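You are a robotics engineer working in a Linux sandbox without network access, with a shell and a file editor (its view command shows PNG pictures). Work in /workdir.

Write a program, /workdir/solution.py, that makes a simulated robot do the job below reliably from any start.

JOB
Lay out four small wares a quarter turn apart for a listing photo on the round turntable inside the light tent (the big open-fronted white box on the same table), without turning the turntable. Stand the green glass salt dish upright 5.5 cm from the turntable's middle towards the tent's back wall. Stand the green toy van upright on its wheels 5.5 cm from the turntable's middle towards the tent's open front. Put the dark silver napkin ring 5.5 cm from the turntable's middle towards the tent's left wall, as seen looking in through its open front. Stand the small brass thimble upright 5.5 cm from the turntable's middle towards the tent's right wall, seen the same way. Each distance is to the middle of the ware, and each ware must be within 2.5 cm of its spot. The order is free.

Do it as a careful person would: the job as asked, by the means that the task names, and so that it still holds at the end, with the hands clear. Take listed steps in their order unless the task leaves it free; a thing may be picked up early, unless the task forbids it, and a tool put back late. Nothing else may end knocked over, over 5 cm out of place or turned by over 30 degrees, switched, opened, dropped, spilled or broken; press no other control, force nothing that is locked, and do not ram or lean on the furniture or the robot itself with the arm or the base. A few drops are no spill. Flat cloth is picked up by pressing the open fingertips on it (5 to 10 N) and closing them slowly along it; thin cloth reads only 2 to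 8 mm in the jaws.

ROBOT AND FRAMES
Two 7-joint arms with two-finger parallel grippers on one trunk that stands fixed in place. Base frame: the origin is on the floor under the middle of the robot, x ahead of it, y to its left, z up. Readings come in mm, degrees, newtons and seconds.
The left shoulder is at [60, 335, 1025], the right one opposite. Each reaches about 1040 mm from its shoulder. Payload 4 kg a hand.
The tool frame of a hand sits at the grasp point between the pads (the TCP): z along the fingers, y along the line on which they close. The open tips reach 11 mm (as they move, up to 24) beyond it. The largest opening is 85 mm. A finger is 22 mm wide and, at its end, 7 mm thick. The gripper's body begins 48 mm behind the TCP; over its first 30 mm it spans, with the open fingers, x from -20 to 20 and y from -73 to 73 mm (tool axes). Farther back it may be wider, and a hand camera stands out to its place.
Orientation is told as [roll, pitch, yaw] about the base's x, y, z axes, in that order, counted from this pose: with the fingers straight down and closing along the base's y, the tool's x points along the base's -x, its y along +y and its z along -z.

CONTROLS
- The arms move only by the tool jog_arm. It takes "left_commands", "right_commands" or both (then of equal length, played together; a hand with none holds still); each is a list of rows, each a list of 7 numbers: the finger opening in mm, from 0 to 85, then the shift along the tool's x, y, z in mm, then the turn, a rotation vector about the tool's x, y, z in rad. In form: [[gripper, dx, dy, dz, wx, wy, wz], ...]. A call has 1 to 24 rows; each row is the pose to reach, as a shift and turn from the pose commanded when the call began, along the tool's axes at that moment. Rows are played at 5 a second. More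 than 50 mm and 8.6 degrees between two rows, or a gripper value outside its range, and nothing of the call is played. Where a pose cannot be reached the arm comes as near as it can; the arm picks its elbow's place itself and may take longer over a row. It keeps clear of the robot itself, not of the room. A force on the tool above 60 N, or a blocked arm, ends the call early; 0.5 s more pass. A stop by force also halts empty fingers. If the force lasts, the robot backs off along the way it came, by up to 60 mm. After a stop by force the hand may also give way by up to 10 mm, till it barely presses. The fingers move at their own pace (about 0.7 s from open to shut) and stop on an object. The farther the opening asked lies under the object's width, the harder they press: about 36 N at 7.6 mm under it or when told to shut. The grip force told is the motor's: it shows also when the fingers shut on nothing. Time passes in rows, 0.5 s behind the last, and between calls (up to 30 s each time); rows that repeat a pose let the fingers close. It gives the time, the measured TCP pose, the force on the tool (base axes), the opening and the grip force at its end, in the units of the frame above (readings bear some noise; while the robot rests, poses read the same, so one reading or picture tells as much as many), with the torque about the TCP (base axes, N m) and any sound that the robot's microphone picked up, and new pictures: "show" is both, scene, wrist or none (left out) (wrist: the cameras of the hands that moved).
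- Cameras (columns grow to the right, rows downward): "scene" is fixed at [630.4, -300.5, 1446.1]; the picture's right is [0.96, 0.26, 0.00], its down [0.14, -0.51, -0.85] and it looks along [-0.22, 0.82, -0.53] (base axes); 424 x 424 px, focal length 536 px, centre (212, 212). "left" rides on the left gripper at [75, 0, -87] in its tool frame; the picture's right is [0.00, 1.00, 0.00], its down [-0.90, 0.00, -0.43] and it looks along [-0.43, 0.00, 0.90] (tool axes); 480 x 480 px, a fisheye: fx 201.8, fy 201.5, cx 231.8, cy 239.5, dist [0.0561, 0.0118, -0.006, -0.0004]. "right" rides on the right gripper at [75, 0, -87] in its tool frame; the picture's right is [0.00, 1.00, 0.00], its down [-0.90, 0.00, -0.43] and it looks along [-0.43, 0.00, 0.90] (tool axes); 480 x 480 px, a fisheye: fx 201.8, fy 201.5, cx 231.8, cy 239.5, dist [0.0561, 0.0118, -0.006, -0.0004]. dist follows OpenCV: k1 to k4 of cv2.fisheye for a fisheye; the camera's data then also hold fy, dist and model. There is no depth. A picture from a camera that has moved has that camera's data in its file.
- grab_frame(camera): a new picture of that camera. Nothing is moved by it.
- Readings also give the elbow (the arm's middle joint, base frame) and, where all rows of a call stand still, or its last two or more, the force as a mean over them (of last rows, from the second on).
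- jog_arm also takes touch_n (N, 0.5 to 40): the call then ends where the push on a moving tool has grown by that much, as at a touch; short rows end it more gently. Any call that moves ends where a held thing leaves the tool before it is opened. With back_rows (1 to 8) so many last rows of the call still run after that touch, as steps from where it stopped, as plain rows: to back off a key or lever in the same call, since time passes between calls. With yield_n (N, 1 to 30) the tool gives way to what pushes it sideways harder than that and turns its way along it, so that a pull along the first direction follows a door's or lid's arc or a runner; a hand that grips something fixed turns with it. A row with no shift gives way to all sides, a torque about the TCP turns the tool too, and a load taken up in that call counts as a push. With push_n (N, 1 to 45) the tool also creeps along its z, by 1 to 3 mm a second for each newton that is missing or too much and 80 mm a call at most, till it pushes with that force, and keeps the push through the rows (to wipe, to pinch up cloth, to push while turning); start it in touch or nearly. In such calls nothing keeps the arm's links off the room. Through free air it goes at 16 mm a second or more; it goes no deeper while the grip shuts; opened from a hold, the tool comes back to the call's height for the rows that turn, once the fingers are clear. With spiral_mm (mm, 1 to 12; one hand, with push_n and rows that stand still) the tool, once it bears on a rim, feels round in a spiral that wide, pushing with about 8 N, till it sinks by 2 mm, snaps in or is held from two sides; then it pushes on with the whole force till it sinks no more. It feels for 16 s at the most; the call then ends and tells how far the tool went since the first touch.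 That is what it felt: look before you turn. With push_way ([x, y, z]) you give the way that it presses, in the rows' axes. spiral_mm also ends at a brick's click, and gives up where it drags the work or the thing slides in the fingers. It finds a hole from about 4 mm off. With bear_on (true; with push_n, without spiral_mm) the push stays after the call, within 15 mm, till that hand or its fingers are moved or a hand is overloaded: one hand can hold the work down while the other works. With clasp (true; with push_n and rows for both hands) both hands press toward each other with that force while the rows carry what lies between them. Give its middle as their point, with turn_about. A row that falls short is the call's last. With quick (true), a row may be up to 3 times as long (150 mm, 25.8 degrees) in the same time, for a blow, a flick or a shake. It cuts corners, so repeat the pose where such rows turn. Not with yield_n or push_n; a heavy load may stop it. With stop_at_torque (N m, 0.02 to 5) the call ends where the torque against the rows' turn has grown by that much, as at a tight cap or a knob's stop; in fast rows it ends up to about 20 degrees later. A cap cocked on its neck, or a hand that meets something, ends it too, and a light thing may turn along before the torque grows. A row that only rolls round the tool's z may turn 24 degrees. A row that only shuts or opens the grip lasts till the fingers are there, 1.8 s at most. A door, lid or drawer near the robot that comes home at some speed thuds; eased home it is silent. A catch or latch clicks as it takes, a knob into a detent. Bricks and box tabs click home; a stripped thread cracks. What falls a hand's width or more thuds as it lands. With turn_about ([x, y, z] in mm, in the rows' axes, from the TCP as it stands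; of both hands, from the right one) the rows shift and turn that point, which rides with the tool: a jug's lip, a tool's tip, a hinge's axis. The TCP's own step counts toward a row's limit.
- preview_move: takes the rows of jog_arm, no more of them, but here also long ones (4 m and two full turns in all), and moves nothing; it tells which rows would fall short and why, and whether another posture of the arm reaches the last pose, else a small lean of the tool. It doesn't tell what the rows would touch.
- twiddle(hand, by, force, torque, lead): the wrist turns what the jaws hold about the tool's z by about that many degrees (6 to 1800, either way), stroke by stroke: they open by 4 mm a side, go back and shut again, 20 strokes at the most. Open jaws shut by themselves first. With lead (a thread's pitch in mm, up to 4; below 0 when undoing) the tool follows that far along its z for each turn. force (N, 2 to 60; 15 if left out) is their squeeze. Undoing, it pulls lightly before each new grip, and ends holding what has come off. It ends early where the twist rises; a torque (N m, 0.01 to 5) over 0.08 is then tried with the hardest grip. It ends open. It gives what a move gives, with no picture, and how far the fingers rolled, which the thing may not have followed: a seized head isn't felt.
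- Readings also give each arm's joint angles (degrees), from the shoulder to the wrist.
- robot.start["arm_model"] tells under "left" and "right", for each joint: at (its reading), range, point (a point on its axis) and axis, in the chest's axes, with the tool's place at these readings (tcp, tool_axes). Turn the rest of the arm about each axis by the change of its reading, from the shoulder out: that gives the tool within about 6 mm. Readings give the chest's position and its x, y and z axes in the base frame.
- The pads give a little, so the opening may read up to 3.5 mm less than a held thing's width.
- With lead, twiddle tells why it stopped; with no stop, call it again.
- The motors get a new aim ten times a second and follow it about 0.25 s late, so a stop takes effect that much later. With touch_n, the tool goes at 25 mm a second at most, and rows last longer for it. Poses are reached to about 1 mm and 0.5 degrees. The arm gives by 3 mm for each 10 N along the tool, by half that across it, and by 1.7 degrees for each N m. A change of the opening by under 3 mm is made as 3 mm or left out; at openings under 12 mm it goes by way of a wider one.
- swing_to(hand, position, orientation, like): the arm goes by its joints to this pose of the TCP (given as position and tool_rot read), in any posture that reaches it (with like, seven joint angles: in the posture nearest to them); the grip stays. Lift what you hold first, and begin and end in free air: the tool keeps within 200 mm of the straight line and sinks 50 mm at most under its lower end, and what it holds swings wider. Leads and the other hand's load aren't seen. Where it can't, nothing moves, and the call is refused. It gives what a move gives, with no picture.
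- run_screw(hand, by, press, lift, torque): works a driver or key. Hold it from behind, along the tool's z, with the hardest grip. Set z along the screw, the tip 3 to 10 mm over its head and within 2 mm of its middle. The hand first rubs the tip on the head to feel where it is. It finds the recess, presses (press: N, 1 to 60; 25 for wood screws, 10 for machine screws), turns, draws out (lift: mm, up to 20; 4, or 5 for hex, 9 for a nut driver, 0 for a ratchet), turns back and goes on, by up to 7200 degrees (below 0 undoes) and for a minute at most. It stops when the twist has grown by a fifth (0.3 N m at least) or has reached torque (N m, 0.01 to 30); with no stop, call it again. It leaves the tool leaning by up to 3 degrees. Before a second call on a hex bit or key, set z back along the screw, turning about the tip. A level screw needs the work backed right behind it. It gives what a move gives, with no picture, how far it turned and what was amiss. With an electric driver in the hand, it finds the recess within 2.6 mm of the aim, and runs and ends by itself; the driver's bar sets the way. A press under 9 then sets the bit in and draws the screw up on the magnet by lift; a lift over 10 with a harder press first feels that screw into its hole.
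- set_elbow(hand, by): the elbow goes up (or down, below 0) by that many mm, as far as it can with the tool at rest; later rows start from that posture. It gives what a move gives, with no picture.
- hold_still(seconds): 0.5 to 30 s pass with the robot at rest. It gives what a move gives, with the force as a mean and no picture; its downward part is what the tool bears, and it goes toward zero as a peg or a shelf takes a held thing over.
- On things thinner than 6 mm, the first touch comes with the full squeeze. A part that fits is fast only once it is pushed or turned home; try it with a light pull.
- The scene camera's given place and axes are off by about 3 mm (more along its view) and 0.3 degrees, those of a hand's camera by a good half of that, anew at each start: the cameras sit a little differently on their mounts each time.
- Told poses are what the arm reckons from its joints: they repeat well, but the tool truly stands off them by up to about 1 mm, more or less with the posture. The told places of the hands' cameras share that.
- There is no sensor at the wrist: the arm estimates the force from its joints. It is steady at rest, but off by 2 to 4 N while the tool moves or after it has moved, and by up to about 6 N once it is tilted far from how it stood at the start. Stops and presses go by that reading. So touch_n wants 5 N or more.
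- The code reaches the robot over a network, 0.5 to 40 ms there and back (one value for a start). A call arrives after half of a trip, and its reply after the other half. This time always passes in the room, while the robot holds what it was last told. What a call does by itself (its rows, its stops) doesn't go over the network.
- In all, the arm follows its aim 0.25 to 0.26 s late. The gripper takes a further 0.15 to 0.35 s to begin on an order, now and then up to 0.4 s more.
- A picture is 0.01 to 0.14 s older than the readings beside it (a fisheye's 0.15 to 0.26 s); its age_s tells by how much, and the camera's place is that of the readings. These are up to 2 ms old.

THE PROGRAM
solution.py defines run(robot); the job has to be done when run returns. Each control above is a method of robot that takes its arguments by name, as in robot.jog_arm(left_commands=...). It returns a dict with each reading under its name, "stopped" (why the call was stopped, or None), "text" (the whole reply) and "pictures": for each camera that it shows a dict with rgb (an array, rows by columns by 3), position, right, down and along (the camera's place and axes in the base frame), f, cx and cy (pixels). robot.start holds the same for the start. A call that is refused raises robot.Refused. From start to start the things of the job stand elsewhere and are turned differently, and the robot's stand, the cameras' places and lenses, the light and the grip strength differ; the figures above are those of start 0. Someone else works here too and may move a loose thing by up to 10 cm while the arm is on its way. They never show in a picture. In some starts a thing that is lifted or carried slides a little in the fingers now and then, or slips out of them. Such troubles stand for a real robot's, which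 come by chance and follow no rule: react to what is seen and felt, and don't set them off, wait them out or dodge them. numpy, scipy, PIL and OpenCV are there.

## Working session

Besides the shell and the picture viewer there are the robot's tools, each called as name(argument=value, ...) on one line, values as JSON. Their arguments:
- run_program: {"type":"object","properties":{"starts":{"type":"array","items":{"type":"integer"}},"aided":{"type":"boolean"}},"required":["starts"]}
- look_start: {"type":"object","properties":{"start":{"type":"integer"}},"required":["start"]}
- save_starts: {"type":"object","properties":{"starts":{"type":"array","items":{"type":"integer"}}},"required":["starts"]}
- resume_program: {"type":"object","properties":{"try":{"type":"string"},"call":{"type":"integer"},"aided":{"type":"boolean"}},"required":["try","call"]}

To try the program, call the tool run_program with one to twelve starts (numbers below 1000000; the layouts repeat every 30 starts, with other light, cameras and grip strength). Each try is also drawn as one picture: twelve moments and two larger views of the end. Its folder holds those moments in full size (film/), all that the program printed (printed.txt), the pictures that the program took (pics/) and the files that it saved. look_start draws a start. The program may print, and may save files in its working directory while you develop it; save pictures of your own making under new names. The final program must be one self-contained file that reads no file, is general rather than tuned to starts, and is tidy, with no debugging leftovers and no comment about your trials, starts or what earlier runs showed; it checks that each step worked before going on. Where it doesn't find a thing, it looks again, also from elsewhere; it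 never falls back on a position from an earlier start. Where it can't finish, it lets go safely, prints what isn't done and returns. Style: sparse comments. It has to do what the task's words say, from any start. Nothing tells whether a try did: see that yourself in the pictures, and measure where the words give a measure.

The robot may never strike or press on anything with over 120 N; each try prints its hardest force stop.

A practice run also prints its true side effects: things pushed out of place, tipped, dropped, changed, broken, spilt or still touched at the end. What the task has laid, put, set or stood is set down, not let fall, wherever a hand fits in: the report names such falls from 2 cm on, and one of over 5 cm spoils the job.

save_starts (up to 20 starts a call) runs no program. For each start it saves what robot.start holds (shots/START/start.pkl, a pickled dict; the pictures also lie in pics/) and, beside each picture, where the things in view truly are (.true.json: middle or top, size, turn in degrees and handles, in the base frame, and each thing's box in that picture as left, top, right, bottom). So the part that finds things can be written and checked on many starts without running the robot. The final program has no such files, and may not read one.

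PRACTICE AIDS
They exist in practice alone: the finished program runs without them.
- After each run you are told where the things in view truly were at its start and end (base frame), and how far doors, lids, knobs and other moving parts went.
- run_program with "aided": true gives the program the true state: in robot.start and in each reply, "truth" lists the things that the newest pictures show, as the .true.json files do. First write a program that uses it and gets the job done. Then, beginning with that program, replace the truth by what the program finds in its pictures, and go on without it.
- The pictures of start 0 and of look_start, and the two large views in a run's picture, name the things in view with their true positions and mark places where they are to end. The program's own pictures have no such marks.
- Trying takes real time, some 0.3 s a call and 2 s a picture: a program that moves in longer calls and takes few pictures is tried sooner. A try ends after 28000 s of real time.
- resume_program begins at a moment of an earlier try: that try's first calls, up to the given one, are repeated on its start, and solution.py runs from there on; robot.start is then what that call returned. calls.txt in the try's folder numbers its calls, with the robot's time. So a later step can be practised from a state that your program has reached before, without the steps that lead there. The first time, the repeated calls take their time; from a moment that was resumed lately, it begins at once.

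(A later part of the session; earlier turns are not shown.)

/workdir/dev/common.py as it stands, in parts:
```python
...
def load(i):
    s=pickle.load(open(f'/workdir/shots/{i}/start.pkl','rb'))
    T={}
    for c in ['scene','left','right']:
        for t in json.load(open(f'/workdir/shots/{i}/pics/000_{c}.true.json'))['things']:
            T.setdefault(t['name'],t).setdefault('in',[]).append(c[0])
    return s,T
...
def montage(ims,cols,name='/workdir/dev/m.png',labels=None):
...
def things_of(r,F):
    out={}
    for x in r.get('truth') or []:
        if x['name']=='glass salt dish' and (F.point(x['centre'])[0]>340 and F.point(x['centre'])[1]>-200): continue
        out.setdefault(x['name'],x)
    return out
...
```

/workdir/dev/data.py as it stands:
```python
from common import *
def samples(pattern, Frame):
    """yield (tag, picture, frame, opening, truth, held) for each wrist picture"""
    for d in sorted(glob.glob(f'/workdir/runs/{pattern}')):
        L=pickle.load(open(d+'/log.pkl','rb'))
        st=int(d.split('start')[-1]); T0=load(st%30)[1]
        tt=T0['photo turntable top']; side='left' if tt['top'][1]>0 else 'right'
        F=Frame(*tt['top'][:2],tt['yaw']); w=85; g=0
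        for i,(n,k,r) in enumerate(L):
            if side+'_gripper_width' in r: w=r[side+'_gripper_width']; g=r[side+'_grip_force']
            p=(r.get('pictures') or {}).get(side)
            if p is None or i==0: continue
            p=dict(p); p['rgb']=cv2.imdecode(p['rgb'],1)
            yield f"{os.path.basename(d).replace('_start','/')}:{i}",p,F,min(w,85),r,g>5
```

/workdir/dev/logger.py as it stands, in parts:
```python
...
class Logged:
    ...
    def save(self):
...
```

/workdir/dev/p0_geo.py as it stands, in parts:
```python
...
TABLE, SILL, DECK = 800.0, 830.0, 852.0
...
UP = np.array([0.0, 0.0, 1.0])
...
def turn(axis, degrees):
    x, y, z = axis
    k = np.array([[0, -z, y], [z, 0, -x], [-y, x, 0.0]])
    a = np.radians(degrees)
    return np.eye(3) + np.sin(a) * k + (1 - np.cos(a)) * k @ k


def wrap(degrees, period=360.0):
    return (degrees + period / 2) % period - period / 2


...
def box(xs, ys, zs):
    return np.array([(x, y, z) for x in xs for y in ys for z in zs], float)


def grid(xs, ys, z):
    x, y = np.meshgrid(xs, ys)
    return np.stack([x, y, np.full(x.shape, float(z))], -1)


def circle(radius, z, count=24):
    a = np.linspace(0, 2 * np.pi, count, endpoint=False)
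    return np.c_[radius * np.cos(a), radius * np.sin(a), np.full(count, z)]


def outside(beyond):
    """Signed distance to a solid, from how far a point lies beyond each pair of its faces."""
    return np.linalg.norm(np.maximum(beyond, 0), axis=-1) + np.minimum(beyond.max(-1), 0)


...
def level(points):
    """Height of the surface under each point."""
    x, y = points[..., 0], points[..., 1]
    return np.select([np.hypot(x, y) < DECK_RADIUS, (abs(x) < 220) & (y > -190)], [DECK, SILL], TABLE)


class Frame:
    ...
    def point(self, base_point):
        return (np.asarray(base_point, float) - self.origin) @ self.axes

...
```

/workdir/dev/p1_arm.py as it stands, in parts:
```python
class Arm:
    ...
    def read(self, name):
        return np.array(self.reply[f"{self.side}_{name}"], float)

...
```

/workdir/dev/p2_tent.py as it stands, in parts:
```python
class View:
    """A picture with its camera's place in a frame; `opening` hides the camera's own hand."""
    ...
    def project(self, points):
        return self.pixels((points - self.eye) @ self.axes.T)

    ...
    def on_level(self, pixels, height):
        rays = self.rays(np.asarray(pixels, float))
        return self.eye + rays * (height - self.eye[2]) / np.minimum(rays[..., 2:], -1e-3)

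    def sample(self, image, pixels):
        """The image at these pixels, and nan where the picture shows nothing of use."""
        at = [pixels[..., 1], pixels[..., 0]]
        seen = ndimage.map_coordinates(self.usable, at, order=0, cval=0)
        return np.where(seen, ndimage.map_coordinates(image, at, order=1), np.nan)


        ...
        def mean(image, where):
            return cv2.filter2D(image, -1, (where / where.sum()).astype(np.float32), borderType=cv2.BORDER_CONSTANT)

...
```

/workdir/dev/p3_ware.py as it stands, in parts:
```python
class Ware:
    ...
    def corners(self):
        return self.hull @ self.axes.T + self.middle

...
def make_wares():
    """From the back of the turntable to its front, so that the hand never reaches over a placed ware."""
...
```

```bash
cd /workdir/runs; cat 006_start57/notes.txt; for s in 36 39 62 33; do echo == $s; grep -v -E "^ (grip|down)" 006_start$s/notes.txt | cut -c1-200; done; cd ../dev;  cat > t_v0.py <<'E'
exec(open('p0_geo.py').read()); exec(open('p2_tent.py').read()); exec(open('p3_ware.py').read())
from data import *
S=list(samples('006_start57',Frame))
print(len(S))
montage([s[1]['rgb'] for s in S[:12]],3,labels=[s[0] for s in S])
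E
python t_v0.py
```

```text
[ 649.16373863 -745.41490603  225.15505469] 0.9313725490196079
glass salt dish 83 [-131. -403.  831.   75.   30.] [  0.  53. 883.  90.  30.]
 grip 58.0 26.3 [  25.2   30.1   11.4  127.5   59.3   27.4 -130.2]
 carried False 27 47.1 stopped in row 8 (right hand): the held thing left the tool; the commanded pose is now the measured one [ -50. -299.  868.   84.   30.]
TILTED {'name': 'glass salt dish', 'centre': [438.0, -468.0, 822.0], 'size': [60.0, 60.0, 28.0], 'yaw': -30.0, 'tilt': 70, 'foot_top_z': [780.0, 864.0]}
STUCK tilted
== 36
[672.25364463 647.31834946 315.10010246] 0.9313725490196079
glass salt dish 83 [ -48. -284.  831.  120.   30.] [  0.  53. 883.  90.  30.]
MOVED near glass salt dish [ -49. -282.  814.] [  17. -285.  814.]
glass salt dish 83 [  18. -286.  831.  150.   30.] [  0.  53. 883.  90.  30.]
 carried True 24 55.6 None [  0.  53. 899.  90.  30.]
 miss 0.3
silver napkin ring 66 [ -52. -355.  829.  150.   20.] [-55.  -5. 881.  90.  20.]
 carried True 21 41.6 None [-55.  -5. 897.  90.  20.]
 miss 1.2
brass thimble 44 [ 199. -303.  830.   90.   20.] [ 55.  -5. 882.  90.  20.]
 carried False 22 8.4 stopped in row 6 (left hand): the held thing left the tool; the commanded pose is now the measured one [ 126. -269.  880.   90.   20.]
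 miss 295.6
brass thimble 44 [ 164. -280.  830.  120.   20.] [ 55.  -5. 882.  90.  20.]
 carried False 21 8.8 stopped in row 11 (left hand): the held thing left the tool; the commanded pose is now the measured one [  55. -200.  882.   90.   20.]
 miss 229.6
brass thimble 44 [  56. -235.  830.   90.   20.] [ 55.  -5. 882.  90.  20.]
 carried True 15 19.6 None [ 55.  -5. 898.  90.  20.]
 miss 0.9
toy van 61 [  94. -314.  831.   90.   15.] [ -0. -58. 883.  90.  15.]
 carried True 17 36.8 None [ -0. -58. 899.  90.  15.]
 miss 0.7
== 39
[673.73456445 643.53928474 314.97124366] 0.9411764705882353
glass salt dish 83 [ -85. -345.  831.  150.   30.] [  0.  53. 883.  90.  30.]
MOVED near glass salt dish [ -87. -344.  814.] [ -80. -398.  814.]
glass salt dish 83 [ -78. -398.  831.  165.   30.] [  0.  53. 883.  90.  30.]
 carried True 26 55.6 None [ -0.  53. 899.  90.  30.]
 miss 0.7
silver napkin ring 66 [  43. -358.  829.  105.   20.] [-55.  -5. 881.  90.  20.]
 carried True 22 41.1 None [-55.  -5. 897.  90.  20.]
 miss 0.6
brass thimble 44 [ 124. -252.  830.   90.   20.] [ 55.  -5. 882.  90.  20.]
 carried True 18 19.2 None [ 55.  -5. 898.  90.  20.]
 miss 1.4
toy van 61 [ 249. -399.  831.   90.   15.] [  0. -58. 883.  90.  15.]
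 carried False 26 24.7 stopped in row 4 (left hand): the held thing left the tool; the commanded pose is now the measured one [   7. -239.  883.   90.   15.]
 miss 209.9
toy van 61 [  43. -263.  831.   90.   15.] [  0. -58. 883.  90.  15.]
 carried True 14 36.9 None [ -0. -58. 899.  90.  15.]
 miss 0.4
== 62
[674.56580369 644.70565951 314.78630083] 0.8823529411764706
glass salt dish 83 [-127. -340.  831.  165.   30.] [  0.  53. 883.  90.  30.]
 carried True 26 57.2 None [ -0.  53. 899.  90.  30.]
 miss 0.8
silver napkin ring 66 [ -24. -388.  829.  135.   20.] [-55.  -5. 881.  90.  20.]
 carried True 22 42.1 None [-55.  -5. 897.  90.  20.]
 miss 1.1
brass thimble 44 [ 357. -233.  830.   90.   20.] [ 55.  -5. 882.  90.  20.]
MOVED near brass thimble [ 357. -227.  812.] [ 410. -202.  812.]
brass thimble 44 [ 408. -207.  830.   60.   20.] [ 55.  -5. 882.  90.  20.]
 carried True 33 19.5 None [ 55.  -5. 898.  90.  20.]
 miss 0.7
toy van 61 [  94. -291.  831.   90.   15.] [ -0. -58. 883.  90.  15.]
 carried True 17 36.9 None [ -0. -58. 899.  90.  15.]
 miss 1.1
== 33
[637.8503535  610.4822202  314.99564591] 0.9411764705882353
glass salt dish 83 [-133. -254.  831.  150.   30.] [ -0.  53. 883.  90.  30.]
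MOVED near glass salt dish [-135. -253.  814.] [-186. -232.  814.]
glass salt dish 75 [-185. -230.  831.  240.   30.] [ -0.  53. 883.  90.  30.]
 carried True 37 57.9 None [ -0.  53. 899.  90.  30.]
 miss 0.8
silver napkin ring 66 [  -4. -401.  829.  150.   20.] [-55.  -5. 881.  90.  20.]
 carried True 23 41.6 None [-55.  -5. 897.  90.  20.]
 miss 0.6
brass thimble 44 [ 205. -421.  830.   90.   20.] [ 55.  -5. 882.  90.  20.]
 carried True 26 19.5 None [ 55.  -5. 898.  90.  20.]
 miss 0.9
toy van 61 [ 113. -301.  831.   90.   15.] [ -0. -58. 883.  90.  15.]
 carried True 18 36.8 None [  0. -58. 899.  90.  15.]
 miss 0.4
6
```

View /workdir/dev/m.png

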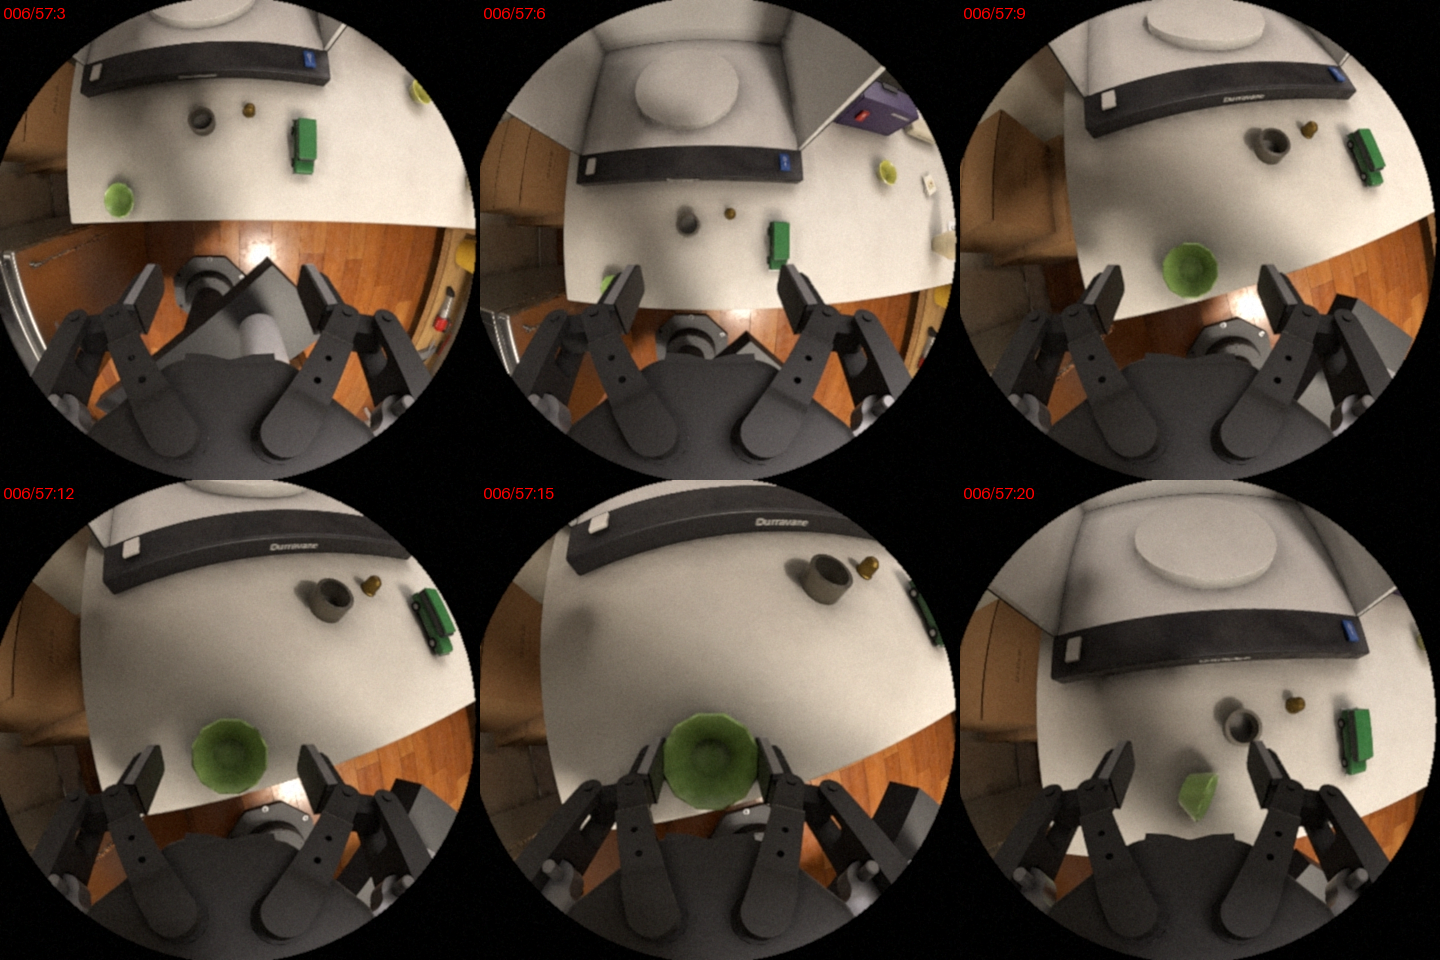

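```bash
cd /workdir/dev; cat > t_col2.py <<'E'
exec(open('p0_geo.py').read()); exec(open('p2_tent.py').read()); exec(open('p3_ware.py').read())
from data import *
import collections
W={w.name:w for w in make_wares()}
out=collections.defaultdict(list)
for tag,p,F,op,r,held in samples('00[56]*',Frame):
    if held: continue
    v=View(p,F,op)
    smooth=cv2.GaussianBlur(v.rgb,(0,0),0.9)
    bright=v.usable&(v.light>np.percentile(v.light[v.usable],70))
    white=np.median(smooth[bright],0)
    lg=np.log(smooth*white.mean()/white+8)
    a,b=lg[...,0]-lg[...,1],lg[...,2]-lg[...,1]
    hue=np.degrees(np.arctan2(a,-b)); ch=np.hypot(a,b)
    for t in r.get('truth') or []:
        if t['name'] not in W or t['tilt']>5: continue
        w=W[t['name']]; w.middle=F.point(t['centre']); w.axes=turn(UP,t['yaw'])@F.axes.T
        nm=t['name']
        if nm=='glass salt dish' and w.middle[0]>340 and w.middle[1]>-200: nm='yellow'
        if tag.startswith('005') and nm=='glass salt dish': continue
        px=v.project(w.middle+0.8*(w.corners()-w.middle))
        m=np.zeros((480,480),np.uint8); cv2.fillConvexPoly(m,cv2.convexHull(px.astype(np.int32)),1); m=m>0
        if m.sum()<40 or not v.usable[m].all() or np.linalg.norm(w.middle-v.eye)>450: continue
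        k=m&(ch>0.15) if 'ring' not in nm else m
        if k.sum()<10: out[nm+' none'].append([0]*7); continue
        out[nm].append([*np.percentile(hue[k],[10,50,90]),*np.percentile(ch[m],[10,50,90])*100, np.median(v.rgb[m].mean(1))])
for k,x in out.items():
    print(k,len(x)); print(np.percentile(x,[0,2,10,50,90,98,100],axis=0).T.round().astype(int))
E
python t_col2.py
```

```text
silver napkin ring 215
[[-119  -98  -36    6   16   21   35]
 [   9   12   19   23   29   35   39]
 [  22   24   28   42   73   99  115]
 [   0    1    1    3    7    9   10]
 [   2    3    4    8   10   13   14]
 [   5    7    8   11   15   19   22]
 [  15   20   27   39   66   76   87]]
brass thimble 220
[[15 15 16 17 18 18 19]
 [16 17 18 18 20 20 21]
 [19 20 21 23 26 28 34]
 [ 3  6 11 26 38 45 53]
 [38 45 50 59 64 67 70]
 [59 62 66 70 74 76 83]
 [36 41 48 58 73 82 98]]
toy van 195
[[-70 -62 -56 -54 -52 -49 -46]
 [-59 -55 -54 -52 -50 -47 -45]
 [-54 -53 -52 -50 -43 -39 -38]
 [  5   8  12  39  59  63  64]
 [ 26  40  50  70  75  77  77]
 [ 54  61  71  79  84  85  85]
 [ 26  33  45  64  86 103 112]]
yellow 29
[[ -4  -3  -2  -1  -1   0   0]
 [ -1  -1  -1   0   0   1   1]
 [ -1  -1   0   0   1   2   2]
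 [ 18  21  30  42  68  68  69]
 [ 57  60  64  70  72  73  73]
 [ 70  71  73  76  78  79  79]
 [103 105 108 115 133 134 135]]
brass thimble none 2
[[0 0 0 0 0 0 0]
 [0 0 0 0 0 0 0]
 [0 0 0 0 0 0 0]
 [0 0 0 0 0 0 0]
 [0 0 0 0 0 0 0]
 [0 0 0 0 0 0 0]
 [0 0 0 0 0 0 0]]
glass salt dish 111
[[-30 -28 -26 -24 -22 -21 -19]
 [-26 -24 -23 -22 -20 -19 -17]
 [-25 -23 -22 -21 -18 -17 -14]
 [ 20  22  24  55  61  64  64]
 [ 47  48  50  63  66  68  68]
 [ 58  59  60  74  81  88  89]
 [ 29  32  44  77 106 118 127]]
yellow none 1
[[0 0 0 0 0 0 0]
 [0 0 0 0 0 0 0]
 [0 0 0 0 0 0 0]
 [0 0 0 0 0 0 0]
 [0 0 0 0 0 0 0]
 [0 0 0 0 0 0 0]
 [0 0 0 0 0 0 0]]
```

```bash
cd /workdir/dev; cat > t_crop.py <<'E'
import sys
exec(open('p0_geo.py').read()); exec(open('p2_tent.py').read()); exec(open('p3_ware.py').read())
from data import *
W={w.name:w for w in make_wares()}
name=sys.argv[1]; lo,hi=float(sys.argv[2]),float(sys.argv[3]); R=float(sys.argv[4])
ims=[];labs=[]
for tag,p,F,op,r,held in samples('006*',Frame):
    if held: continue
    t=things_of(r,F).get(name)
    if not t: continue
    v=View(p,F,op); c=F.point(t['centre']); d=np.linalg.norm(c-v.eye)
    if not lo<d<hi: continue
    al=(c-v.eye)/d; ri=np.cross(al,UP if abs(al[2])<0.95 else (0,1,0)); ri/=np.linalg.norm(ri); dn=np.cross(al,ri)
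    g=np.linspace(-R,R,190); X,Y=np.meshgrid(g,g)
    px=v.project(c+X[...,None]*ri+Y[...,None]*dn).astype(np.float32)
    im=cv2.remap(p['rgb'],px[...,0],px[...,1],cv2.INTER_CUBIC)
    im=(255*(im/255.)**0.7).astype(np.uint8)
    ims.append(im); labs.append(f"{tag[4:]} {d:.0f}")
k=np.linspace(0,len(ims)-1,min(len(ims),int(sys.argv[5]))).astype(int)
print(len(ims)); montage([ims[i] for i in k],8,labels=[labs[i] for i in k])
E
python t_crop.py "silver napkin ring" 0 420 45 40
```

```text
165
```

View /workdir/dev/m.png

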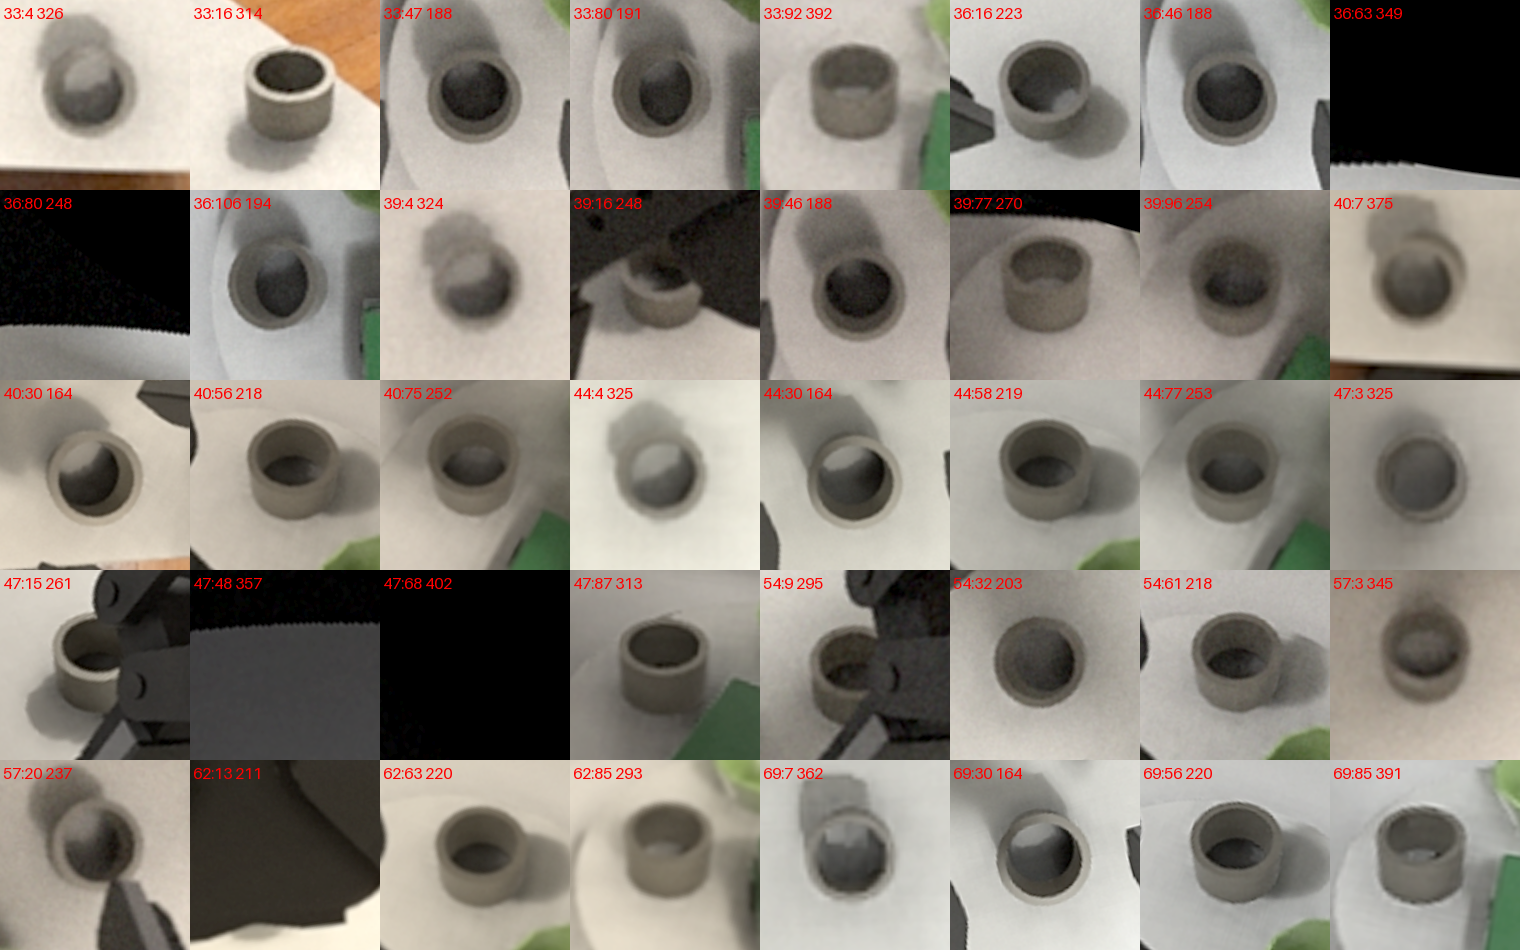

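```bash
cd /workdir/dev; cat > t_ring.py <<'E'
import sys,time,itertools,pickle
exec(open('p0_geo.py').read()); exec(open('p2_tent.py').read()); exec(open('p3_ware.py').read())
from data import *
def unit(v): return v/(np.linalg.norm(v,axis=-1,keepdims=True)+1e-9)
class Edges:
    def __init__(s,view,warm=0,sig=0.8,unsharp=0.7,cap=0.06,neg=0.3,wi=1.0,tang=1.0):
        s.view=view; s.cap=cap; s.neg=neg; s.wi=wi; s.tang=tang
        lg=np.log(cv2.GaussianBlur(view.rgb,(0,0),sig)+12)
        im=lg.mean(2)+warm*cv2.GaussianBlur(lg[...,2]-lg[...,0],(0,0),1.0)
        im=im-unsharp*cv2.GaussianBlur(im,(0,0),2.5)
        g=np.dstack([cv2.Sobel(im,-1,1,0),cv2.Sobel(im,-1,0,1)])/8
        s.g=(g*view.usable[...,None]).astype(np.float32)
    def score(s,M,A,parts=False):
        e=circle(1,0,32); t=np.cross(UP,e)
        c=np.einsum('ni,nij->nj',s.view.eye-M,A)
        near=np.sign(c[:,2])[:,None,None]*UP*12.5
        facing=(c@e.T>21)[...,None]
        outer=21*e+np.where(facing,-near,near); inner=17*e+near
        ph=np.arctan2(c[:,1],c[:,0])[:,None]+np.arccos(np.minimum(21/np.hypot(c[:,0],c[:,1]),1))[:,None]*np.repeat([-1,1],4)
        se=np.stack([np.cos(ph),np.sin(ph),0*ph],-1)
        side=21*se+UP*np.tile([-9,-3,3,9],2)[:,None]
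        P=np.concatenate([outer,side,inner],1)
        T=np.concatenate([t,np.tile(UP,(8,1)),t])
        w=lambda p: s.view.project(np.einsum('nij,nkj->nki',A,p)+M[:,None])
        px=w(P); tg=w(P+T)-px
        ln=np.linalg.norm(tg,axis=-1); tg=tg/(ln[...,None]+1e-9)
        n=np.stack([tg[...,1],-tg[...,0]],-1)
        cen=np.concatenate([np.zeros((len(M),40,3)),np.repeat(near,32,1)],1)
        n*=np.sign(((px-w(cen))*n).sum(-1))[...,None]
        g=cv2.remap(s.g,px.astype(np.float32),None,cv2.INTER_LINEAR)
        gn=(g*n).sum(-1); gt=abs((g*tg).sum(-1))
        val=(np.maximum(gn,-s.neg*gn)-s.tang*gt)/(np.hypot(gn,gt)+s.cap)
        wt=ln*np.r_[np.full(32,4.1),np.full(8,6.2),np.full(32,3.3*s.wi)]
        return (val*wt).sum(1)/wt.sum(1)
if __name__=='__main__':
    D=[]
    for tag,p,F,op,r,held in samples('006*',Frame):
        if held: continue
        t=things_of(r,F).get('silver napkin ring')
        if not t: continue
        v=View(p,F,op); c=F.point(t['centre']); c[2]=level(c)+12.5
        px=v.project(c+np.vstack([circle(23,12.5),circle(23,-12.5)]))
        if np.isnan(v.sample(v.light,px)).mean()>0.1 or np.linalg.norm(c-v.eye)>420: continue
        D.append((tag,v,c))
    print(len(D))
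    G=grid(np.arange(-30,31,1.5),np.arange(-30,31,1.5),0).reshape(-1,3); A=np.tile(np.eye(3),(len(G),1,1))
    for kw in [{},dict(warm=1),dict(warm=2),dict(unsharp=0),dict(unsharp=1),dict(cap=0.02),dict(cap=0.01),dict(neg=1),dict(neg=-1),dict(neg=0),dict(wi=0.3),dict(tang=0.3),dict(sig=1.1)]:
        R=[];t0=time.time()
        for tag,v,c in D[::2]:
            sc=Edges(v,**kw).score(G+c,A); d=np.linalg.norm(G,axis=1); k=sc.argmax()
            R.append((d[k],sc[k],sc[d>9].max()/sc[d<5].max()))
        R=np.array(R); print(kw,'err',np.percentile(R[:,0],[50,90,100]).round(1),'score',np.percentile(R[:,1],[0,10,50]).round(2),'ratio',np.percentile(R[:,2],[50,90,100]).round(2),round((time.time()-t0)/len(R),2))
E
python t_ring.py
```

```text
109
{} err [2.1 4.7 6.7] score [0.32 0.35 0.44] ratio [0.34 0.51 0.89] 0.09
{'warm': 1} err [2.1 4.7 6.7] score [0.33 0.37 0.46] ratio [0.32 0.5  0.88] 0.1
{'warm': 2} err [2.1 4.6 6.7] score [0.35 0.39 0.47] ratio [0.33 0.5  0.86] 0.11
{'unsharp': 0} err [2.1 4.6 6.7] score [0.46 0.48 0.57] ratio [0.45 0.66 0.97] 0.1
{'unsharp': 1} err [2.1 4.7 6.7] score [0.24 0.26 0.34] ratio [0.31 0.51 0.83] 0.09
{'cap': 0.02} err [2.1 4.6 6.7] score [0.44 0.5  0.59] ratio [0.35 0.52 0.93] 0.09
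{'cap': 0.01} err [2.1 4.6 6.7] score [0.5  0.55 0.66] ratio [0.36 0.53 0.95] 0.11
{'neg': 1} err [2.1 4.7 6.7] score [0.35 0.39 0.45] ratio [0.48 0.64 0.86] 0.1
{'neg': -1} err [2.1 4.6 6.7] score [0.26 0.31 0.41] ratio [0.13 0.34 0.95] 0.11
{'neg': 0} err [2.1 4.6 6.7] score [0.31 0.34 0.43] ratio [0.28 0.47 0.91] 0.1
{'wi': 0.3} err [2.1 4.7 6.7] score [0.24 0.34 0.42] ratio [0.41 0.55 0.94] 0.1
{'tang': 0.3} err [2.1 4.7 6.7] score [0.38 0.41 0.48] ratio [0.48 0.66 0.94] 0.11
{'sig': 1.1} err [2.1 4.7 6.2] score [0.3  0.33 0.42] ratio [0.36 0.54 0.94] 0.1
```

```bash
cd /workdir/dev; cat > t_ring2.py <<'E'
from t_ring import *
G=grid(np.arange(-10,10.1,.5),np.arange(-10,10.1,.5),0).reshape(-1,3); A=np.tile(np.eye(3),(len(G),1,1))
ims=[];labs=[]
for tag,p,F,op,r,held in samples('006_start[35][37]',Frame):
    if held: continue
    t=things_of(r,F).get('silver napkin ring')
    if not t: continue
    v=View(p,F,op); c=F.point(t['centre']); c[2]=level(c)+12.5
    px=v.project(c+np.vstack([circle(23,12.5),circle(23,-12.5)]))
    if np.isnan(v.sample(v.light,px)).mean()>0.1 or np.linalg.norm(c-v.eye)>420: continue
    sc=Edges(v,warm=1,cap=0.04,neg=0).score(G+c,A); k=sc.argmax()
    dp=v.project(c+G[k])-v.project(c)
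    print(tag,(c-v.eye).round(),G[k][:2],sc[k].round(2),'px',v.project(c).round(),dp.round(1), p['age_s'])
print({k:x for k,x in p.items() if k!='rgb'})
E
python t_ring2.py
```

```text
006/33:4 [ -54.   -9. -321.] [-1.5  2.5] 0.45 px [197. 198.] [-1.  -1.6] 0.215
006/33:7 [ -57. -100. -358.] [-1.5  1.5] 0.56 px [201. 292.] [-0.8 -0.8] 0.2
006/33:16 [ 188. -150. -201.] [-1. -2.] 0.57 px [ 50. 224.] [ 0.1 -1.7] 0.199
006/33:19 [ 188. -149. -166.] [-0.5 -2.5] 0.59 px [ 29. 220.] [-0.2 -2. ] 0.219
006/33:33 [  32.  -17. -199.] [-2.5  0.5] 0.44 px [233. 257.] [-0.8 -2.4] 0.203
006/33:36 [  32.  -18. -160.] [-2.5  1. ] 0.48 px [233. 266.] [-0.5 -3.2] 0.223
006/33:47 [   1.  -35. -184.] [-0.5  1. ] 0.49 px [232. 257.] [-0.5 -1.1] 0.211
006/33:64 [-110.  -35. -185.] [-1.5  1. ] 0.55 px [123. 256.] [-1.3 -1. ] 0.2
006/33:80 [ -54.    9. -182.] [-0.5  2. ] 0.41 px [172. 193.] [-0.6 -2.2] 0.206
006/33:83 [ -54.  100. -226.] [-0.5  1.5] 0.53 px [185. 154.] [-0.4 -1.1] 0.221
006/33:86 [   9.  210. -207.] [0.5 2. ] 0.64 px [186. 154.] [ 0. -1.] 0.219
006/33:89 [-118.  210. -201.] [-2.   2.5] 0.67 px [205. 133.] [-0.5 -1.3] 0.209
006/33:92 [ -55.  280. -268.] [-0.5  2. ] 0.63 px [199.  89.] [-0.2 -0.8] 0.208
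006/57:3 [ -45.  111. -322.] [-1.5  4.5] 0.61 px [203. 124.] [-0.9 -2.6] 0.186
006/57:6 [ -40.   18. -359.] [-2.   6.5] 0.47 px [209. 227.] [-1.1 -3.6] 0.202
006/57:9 [ 136.  103. -224.] [0.5 5.5] 0.56 px [313. 150.] [-1.2 -3.7] 0.191
006/57:12 [ 136.  103. -167.] [0.5 5.5] 0.59 px [332. 124.] [-1.7 -4.2] 0.198
{'position': array([ 487. , -516.7, 1041.4]), 'right': array([-0.7756, -0.6312, -0.0009]), 'down': array([-0.6294,  0.7735, -0.0744]), 'along': array([ 0.0476, -0.0573, -0.9973]), 'f': 201.8, 'cx': 231.8, 'cy': 239.5, 'fy': 201.5, 'dist': array([ 0.0561,  0.0118, -0.006 , -0.0004]), 'model': 'fisheye', 'age_s': 0.195}
```

```bash
cd /workdir/dev; python t_crop.py "brass thimble" 0 270 24 24; cp m.png m2.png; python t_crop.py "toy van" 0 300 60 24; python - <<'E'
from PIL import Image
a=Image.open('/workdir/dev/m2.png');b=Image.open('/workdir/dev/m.png')
W=Image.new('RGB',(a.width,a.height+b.height));W.paste(a,(0,0));W.paste(b,(0,a.height));W.save('/workdir/dev/m.png')
E
```

```text
72
98
```

View /workdir/dev/m.png

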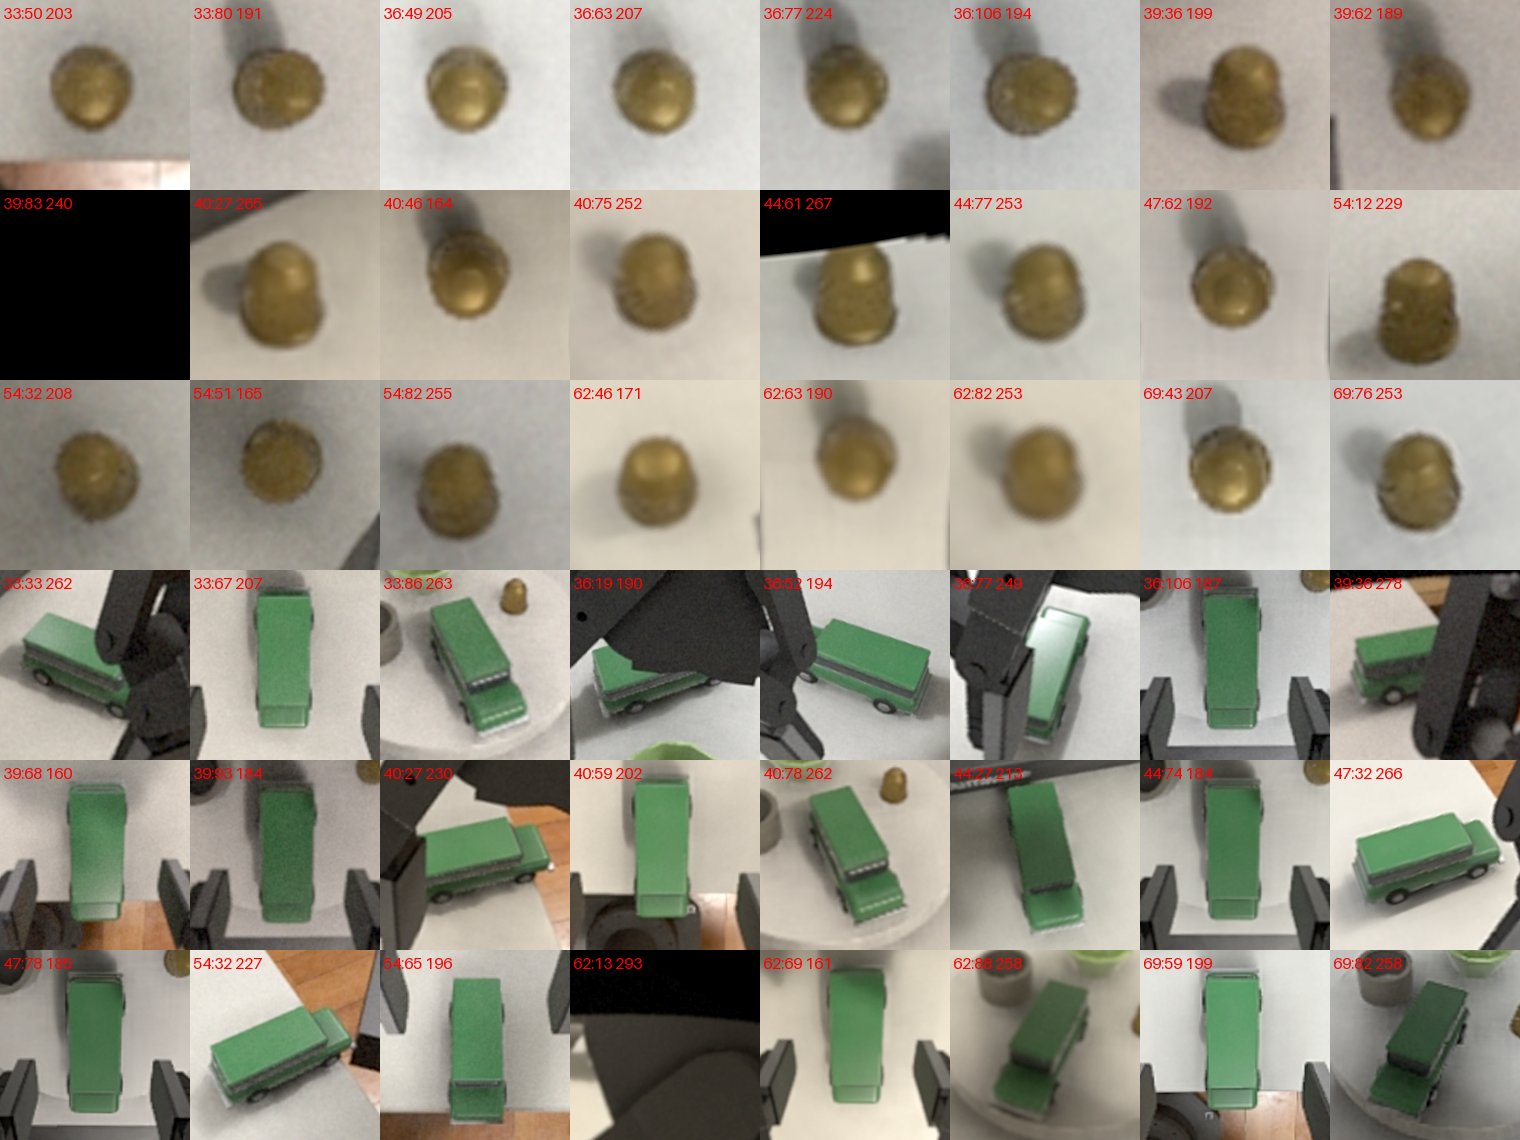

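```bash
cd /workdir/dev; cat > p3_ware.py <<'E'


class Ware:
    """A ware's shape about its own middle, how it is gripped, its spot, and where it was last seen."""

    def __init__(self, name, spot, hull, hues, tips, width, grip, depth, leans, is_round=True):
        self.name, self.spot, self.hull, self.hues = name, np.array(spot, float), hull, hues
        self.width, self.grip, self.depth, self.leans, self.is_round = width, grip, depth, leans, is_round
        self.postures = [np.eye(3)] + [turn(axis, angle) for axis, angle in tips]
        self.half = abs(hull).max(0)
        self.middle, self.axes = None, np.eye(3)

    def corners(self):
        return self.hull @ self.axes.T + self.middle

    def height(self, axes):
        """Of the middle over the surface that the ware lies on."""
        return -(self.hull @ axes[2]).min()

    def tilt(self):
        return np.degrees(np.arccos(np.clip(self.axes[2, 2], -1, 1)))

    def gap(self, points):
        local = (points - self.middle) @ self.axes
        if not self.is_round:
            return outside(abs(local) - self.half)
        return outside(np.stack([np.hypot(local[..., 0], local[..., 1]), abs(local[..., 2])], -1) - self.half[1:])

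    def miss(self):
        return np.inf if self.middle is None else np.linalg.norm(self.middle[:2] - self.spot)

    def in_place(self, within):
        return self.miss() < within and self.tilt() < 10


def make_wares():
    """From the back of the turntable to its front, so that the hand never reaches over a placed ware."""
    x, y = (1, 0, 0), (0, 1, 0)
    dish = np.vstack([circle(29.5, 14), circle(19, -14)])
    ring = np.vstack([circle(21, 12.5), circle(21, -12.5)])
    thimble = np.vstack([circle(10.5, -12), circle(8.5, 6), circle(4.5, 11.5)])
    van = np.vstack([box((-45, -15, 15, 45), (-16, 16), (-11, 2)), box((-43, -12, 24), (-15, 15), (17,)),
                     box((-28, 28), (-17, 17), (-17,))])
    return [
        Ware("glass salt dish", (0, 55), dish, (-37, -11), [(y, 70), (y, 180)], 59, 12.5, 15, (30, 35)),
        Ware("silver napkin ring", (-55, 0), ring, None, [(y, 90)], 42, 4, 9, (20, 15, 25, 30)),
        Ware("brass thimble", (55, 0), thimble, (8, 31), [(y, 97), (y, 180)], 20, 3, 8, (20, 15, 25, 30)),
        Ware("toy van", (0, -55), van, (-80, -38), [(x, 90), (x, -90), (x, 180), (y, -90)], 37, 4, 13,
             (15, 20, 10, 5), is_round=False),
    ]
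E
cat > p4_see.py <<'E'


class Patch:
    """A coloured patch in a picture, as its reach in all directions round the ray through its middle."""

    WAYS = circle(1, 0)[:, :2]

    def __init__(self, view, mask, hidden):
        edge = np.argwhere(mask & ~ndimage.binary_erosion(mask))
        rays = view.rays(edge[:, ::-1])
        along = unit(rays.mean(0))
        right = unit(np.cross(view.axes[1], along))
        self.eye, self.axes = view.eye, np.array([right, np.cross(along, right), along])
        reach = self.reaches(rays)
        self.reach = reach.max(0) + BIAS / view.focal[0]
        self.whole = ~hidden[tuple(edge[reach.argmax(0)].T)]

    def reaches(self, rays):
        local = rays @ self.axes.T
        return local[..., :2] / np.maximum(local[..., 2:], 0.1) @ self.WAYS.T

    def errors(self, ware, middles, axes):
        rays = ware.hull @ axes.transpose(0, 2, 1) + (middles - self.eye)[:, None]
        errors = (self.reaches(rays).max(1) - self.reach) * 200
        return np.where(self.whole, errors, np.minimum(errors, 0))

    def match(self, ware, middles, axes):
        return 1 - np.log1p(self.errors(ware, middles, axes) ** 2 / 2).sum(1) / self.whole.sum() / 2


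def patches(view, ware):
    smooth = cv2.GaussianBlur(view.rgb, (0, 0), 0.9)
    white = np.median(smooth[view.usable & (view.light > np.percentile(view.light[view.usable], 70))], 0)
    red, green, blue = np.moveaxis(np.log(smooth * white.mean() / white + 8), 2, 0)
    hue, chroma = np.degrees(np.arctan2(red - green, green - blue)), np.hypot(red - green, green - blue)
    ground = view.on_level(np.dstack(np.indices(hue.shape)[::-1]), TABLE)
    known = view.usable & ((ware.hues[1] < 0) | (ground[..., 0] > -262) & (ground[..., 1] > -429))
    mask = ndimage.binary_opening(known & (chroma > 0.22) & (hue > ware.hues[0]) & (hue < ware.hues[1]))
    labels, count = ndimage.label(mask)
    areas = np.bincount(labels.ravel(), minlength=count + 1)[1:]
    hidden = ndimage.binary_dilation(~known, iterations=3)
    found = []
    for label in np.argsort(-areas)[:3]:
        if areas[label] < 25:
            break
        part = labels == label + 1
        if not ware.is_round:
            part = np.isin(labels, labels[ndimage.binary_dilation(part, iterations=14) & mask])
        patch = Patch(view, part, hidden)
        if patch.whole.mean() > 0.4:
            found.append(patch)
    return found
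BIAS=0.5
E
python - <<'E'
s=open('/workdir/dev/p0_geo.py').read()
s=s.replace('''def wrap(''','''def unit(vectors):
    return vectors / (np.linalg.norm(vectors, axis=-1, keepdims=True) + 1e-9)


def wrap(''')
open('/workdir/dev/p0_geo.py','w').write(s)
E
cat > t_cal2.py <<'E'
for f in ['p0_geo','p2_tent','p3_ware','p4_see']: exec(open(f+'.py').read())
from data import *
W=make_wares(); D=[]
for tag,p,F,op,r,held in samples('006*',Frame):
    if held: continue
    v=View(p,F,op); T=things_of(r,F)
    for i,w in enumerate(W):
        t=T.get(w.name)
        if w.hues is None or not t or t['tilt']>3: continue
        c=F.point(t['centre']); c[2]=level(c)+w.half[2]
        if np.linalg.norm(c-v.eye)>420: continue
        P=[q for q in patches(v,w) if np.linalg.norm(np.cross(c-v.eye,q.axes[2]))<25]
        if P and P[0].whole.all(): D.append((tag,i,c,turn(UP,t['yaw'])@F.axes.T,dict(P[0].__dict__),v.axes))
pickle.dump(D,open('cal.pkl','wb')); print(len(D))
E
time python t_cal2.py
cat > t_cal3.py <<'E'
for f in ['p0_geo','p2_tent','p3_ware','p4_see']: exec(open(f+'.py').read())
import pickle
D=pickle.load(open('cal.pkl','rb')); runs=sorted({d[0].split(':')[0] for d in D}); W=make_wares()
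def hulls(q):
    return [np.vstack([circle(q[0],q[1]),circle(q[2],-14)]),None,
      np.vstack([circle(q[3],-12),circle(q[4],6),circle(q[5],11.5)]),
      np.vstack([box((q[6],q[7]),(-q[8],q[8]),(q[9],q[10])),box((q[11],q[12]),(-q[13],q[13]),(q[14],))])]
q0=np.array([29.5,14,19,10.5,8.5,4.5,-45,45,16,-11,2,-43,24,15,17,0])
def res(v,each=False):
    q=v[:16]; C=v[16:].reshape(-1,6); H=hulls(q); out=[]
    for tag,i,c,A,pd,ax in D:
        k=C[runs.index(tag.split(':')[0])]
        P=Patch.__new__(Patch); P.__dict__.update(pd)
        P.eye=P.eye+k[:3]@ax; P.axes=P.axes@Rotation.from_rotvec(np.radians(k[3:])@ax).as_matrix().T
        W[i].hull=H[i]; out.append(P.errors(W[i],c[None],A[None])[0]-q[15])
    if each: return np.array(out)
    return np.r_[np.concatenate(out),(C*[1,1,1,8,8,8]).ravel()*0.5,(q-q0)*0.3]
s=optimize.least_squares(res,np.r_[q0,np.zeros(6*len(runs))],loss='soft_l1',max_nfev=12).x
print(s[:16].round(1))
for r,k in zip(runs,s[16:].reshape(-1,6)): print(r,k[:3].round(1),k[3:].round(2))
E=res(s,True); I=np.array([d[1] for d in D])
for i in (0,2,3): print(i,np.percentile(np.sqrt((E[I==i]**2).mean(1)),[50,90,100]).round(2))
E
time python t_cal3.py
```

```text
305
[ 30.2  11.4  14.1  10.4   8.6   3.5 -43.2  44.2  14.9  -7.9  -0.6 -40.4
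  23.   15.3  15.1   0.2]
006/33 [-0.   1.6  1.4] [0.01 0.15 0.08]
006/36 [1.2 0.2 1.5] [-0.08  0.22  0.21]
006/39 [-1.7 -2.6  1.3] [-0.22  0.11  0.  ]
006/40 [1.8 1.5 2.3] [-0.19  0.03 -0.14]
006/44 [ 0.6 -0.3  1.4] [-0.05  0.15 -0.19]
006/47 [-0.2 -1.9  1.3] [-0.07  0.21  0.05]
006/54 [ 1.9  0.1 -3.4] [-0.24  0.29  0.22]
006/57 [2.2 3.6 0.3] [-0.23 -0.08 -0.08]
006/62 [-0.8  1.8 -1. ] [-0.18  0.12 -0.08]
006/69 [0.6 0.9 0.5] [0.12 0.25 0.03]
0 [0.59 0.95 1.79]
2 [0.44 0.72 1.04]
3 [0.78 1.21 2.9 ]
real	0m35.251s
user	0m29.537s
sys	0m5.848s

real	0m10.568s
user	0m12.569s
sys	0m0.100s
```

```bash
cd /workdir/dev; cat > t_crop2.py <<'E'
for f in ['p0_geo','p2_tent','p3_ware','p4_see']: exec(open(f+'.py').read())
from data import *
L=[]
for tag,p,F,op,r,held in samples('00[56]*',Frame):
    if held: continue
    for t in r.get('truth') or []:
        if t['name']!='glass salt dish': continue
        v=View(p,F,op); c=F.point(t['centre']); d=np.linalg.norm(c-v.eye)
        if np.isnan(v.sample(v.light,v.project(c+circle(30,0)))).any(): continue
        al=(c-v.eye)/d
        if d<330: L.append((abs(al[2]) if t['tilt']<5 else 0,tag,p,v,c,al,d))
L.sort(key=lambda x:x[0]); ims=[];labs=[]
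for _,tag,p,v,c,al,d in L[:6]:
    ri=np.cross(al,UP); ri/=np.linalg.norm(ri); dn=np.cross(al,ri)
    g=np.linspace(-40,40,320); X,Y=np.meshgrid(g,g)
    px=v.project(c+X[...,None]*ri+Y[...,None]*dn).astype(np.float32)
    ims.append(cv2.remap(p['rgb'],px[...,0],px[...,1],cv2.INTER_CUBIC)); labs.append(f"{tag} {d:.0f} {np.degrees(np.arcsin(-al[2])):.0f}")
montage(ims,3,labels=labs)
E
python t_crop2.py
```

```text
(no output)
```

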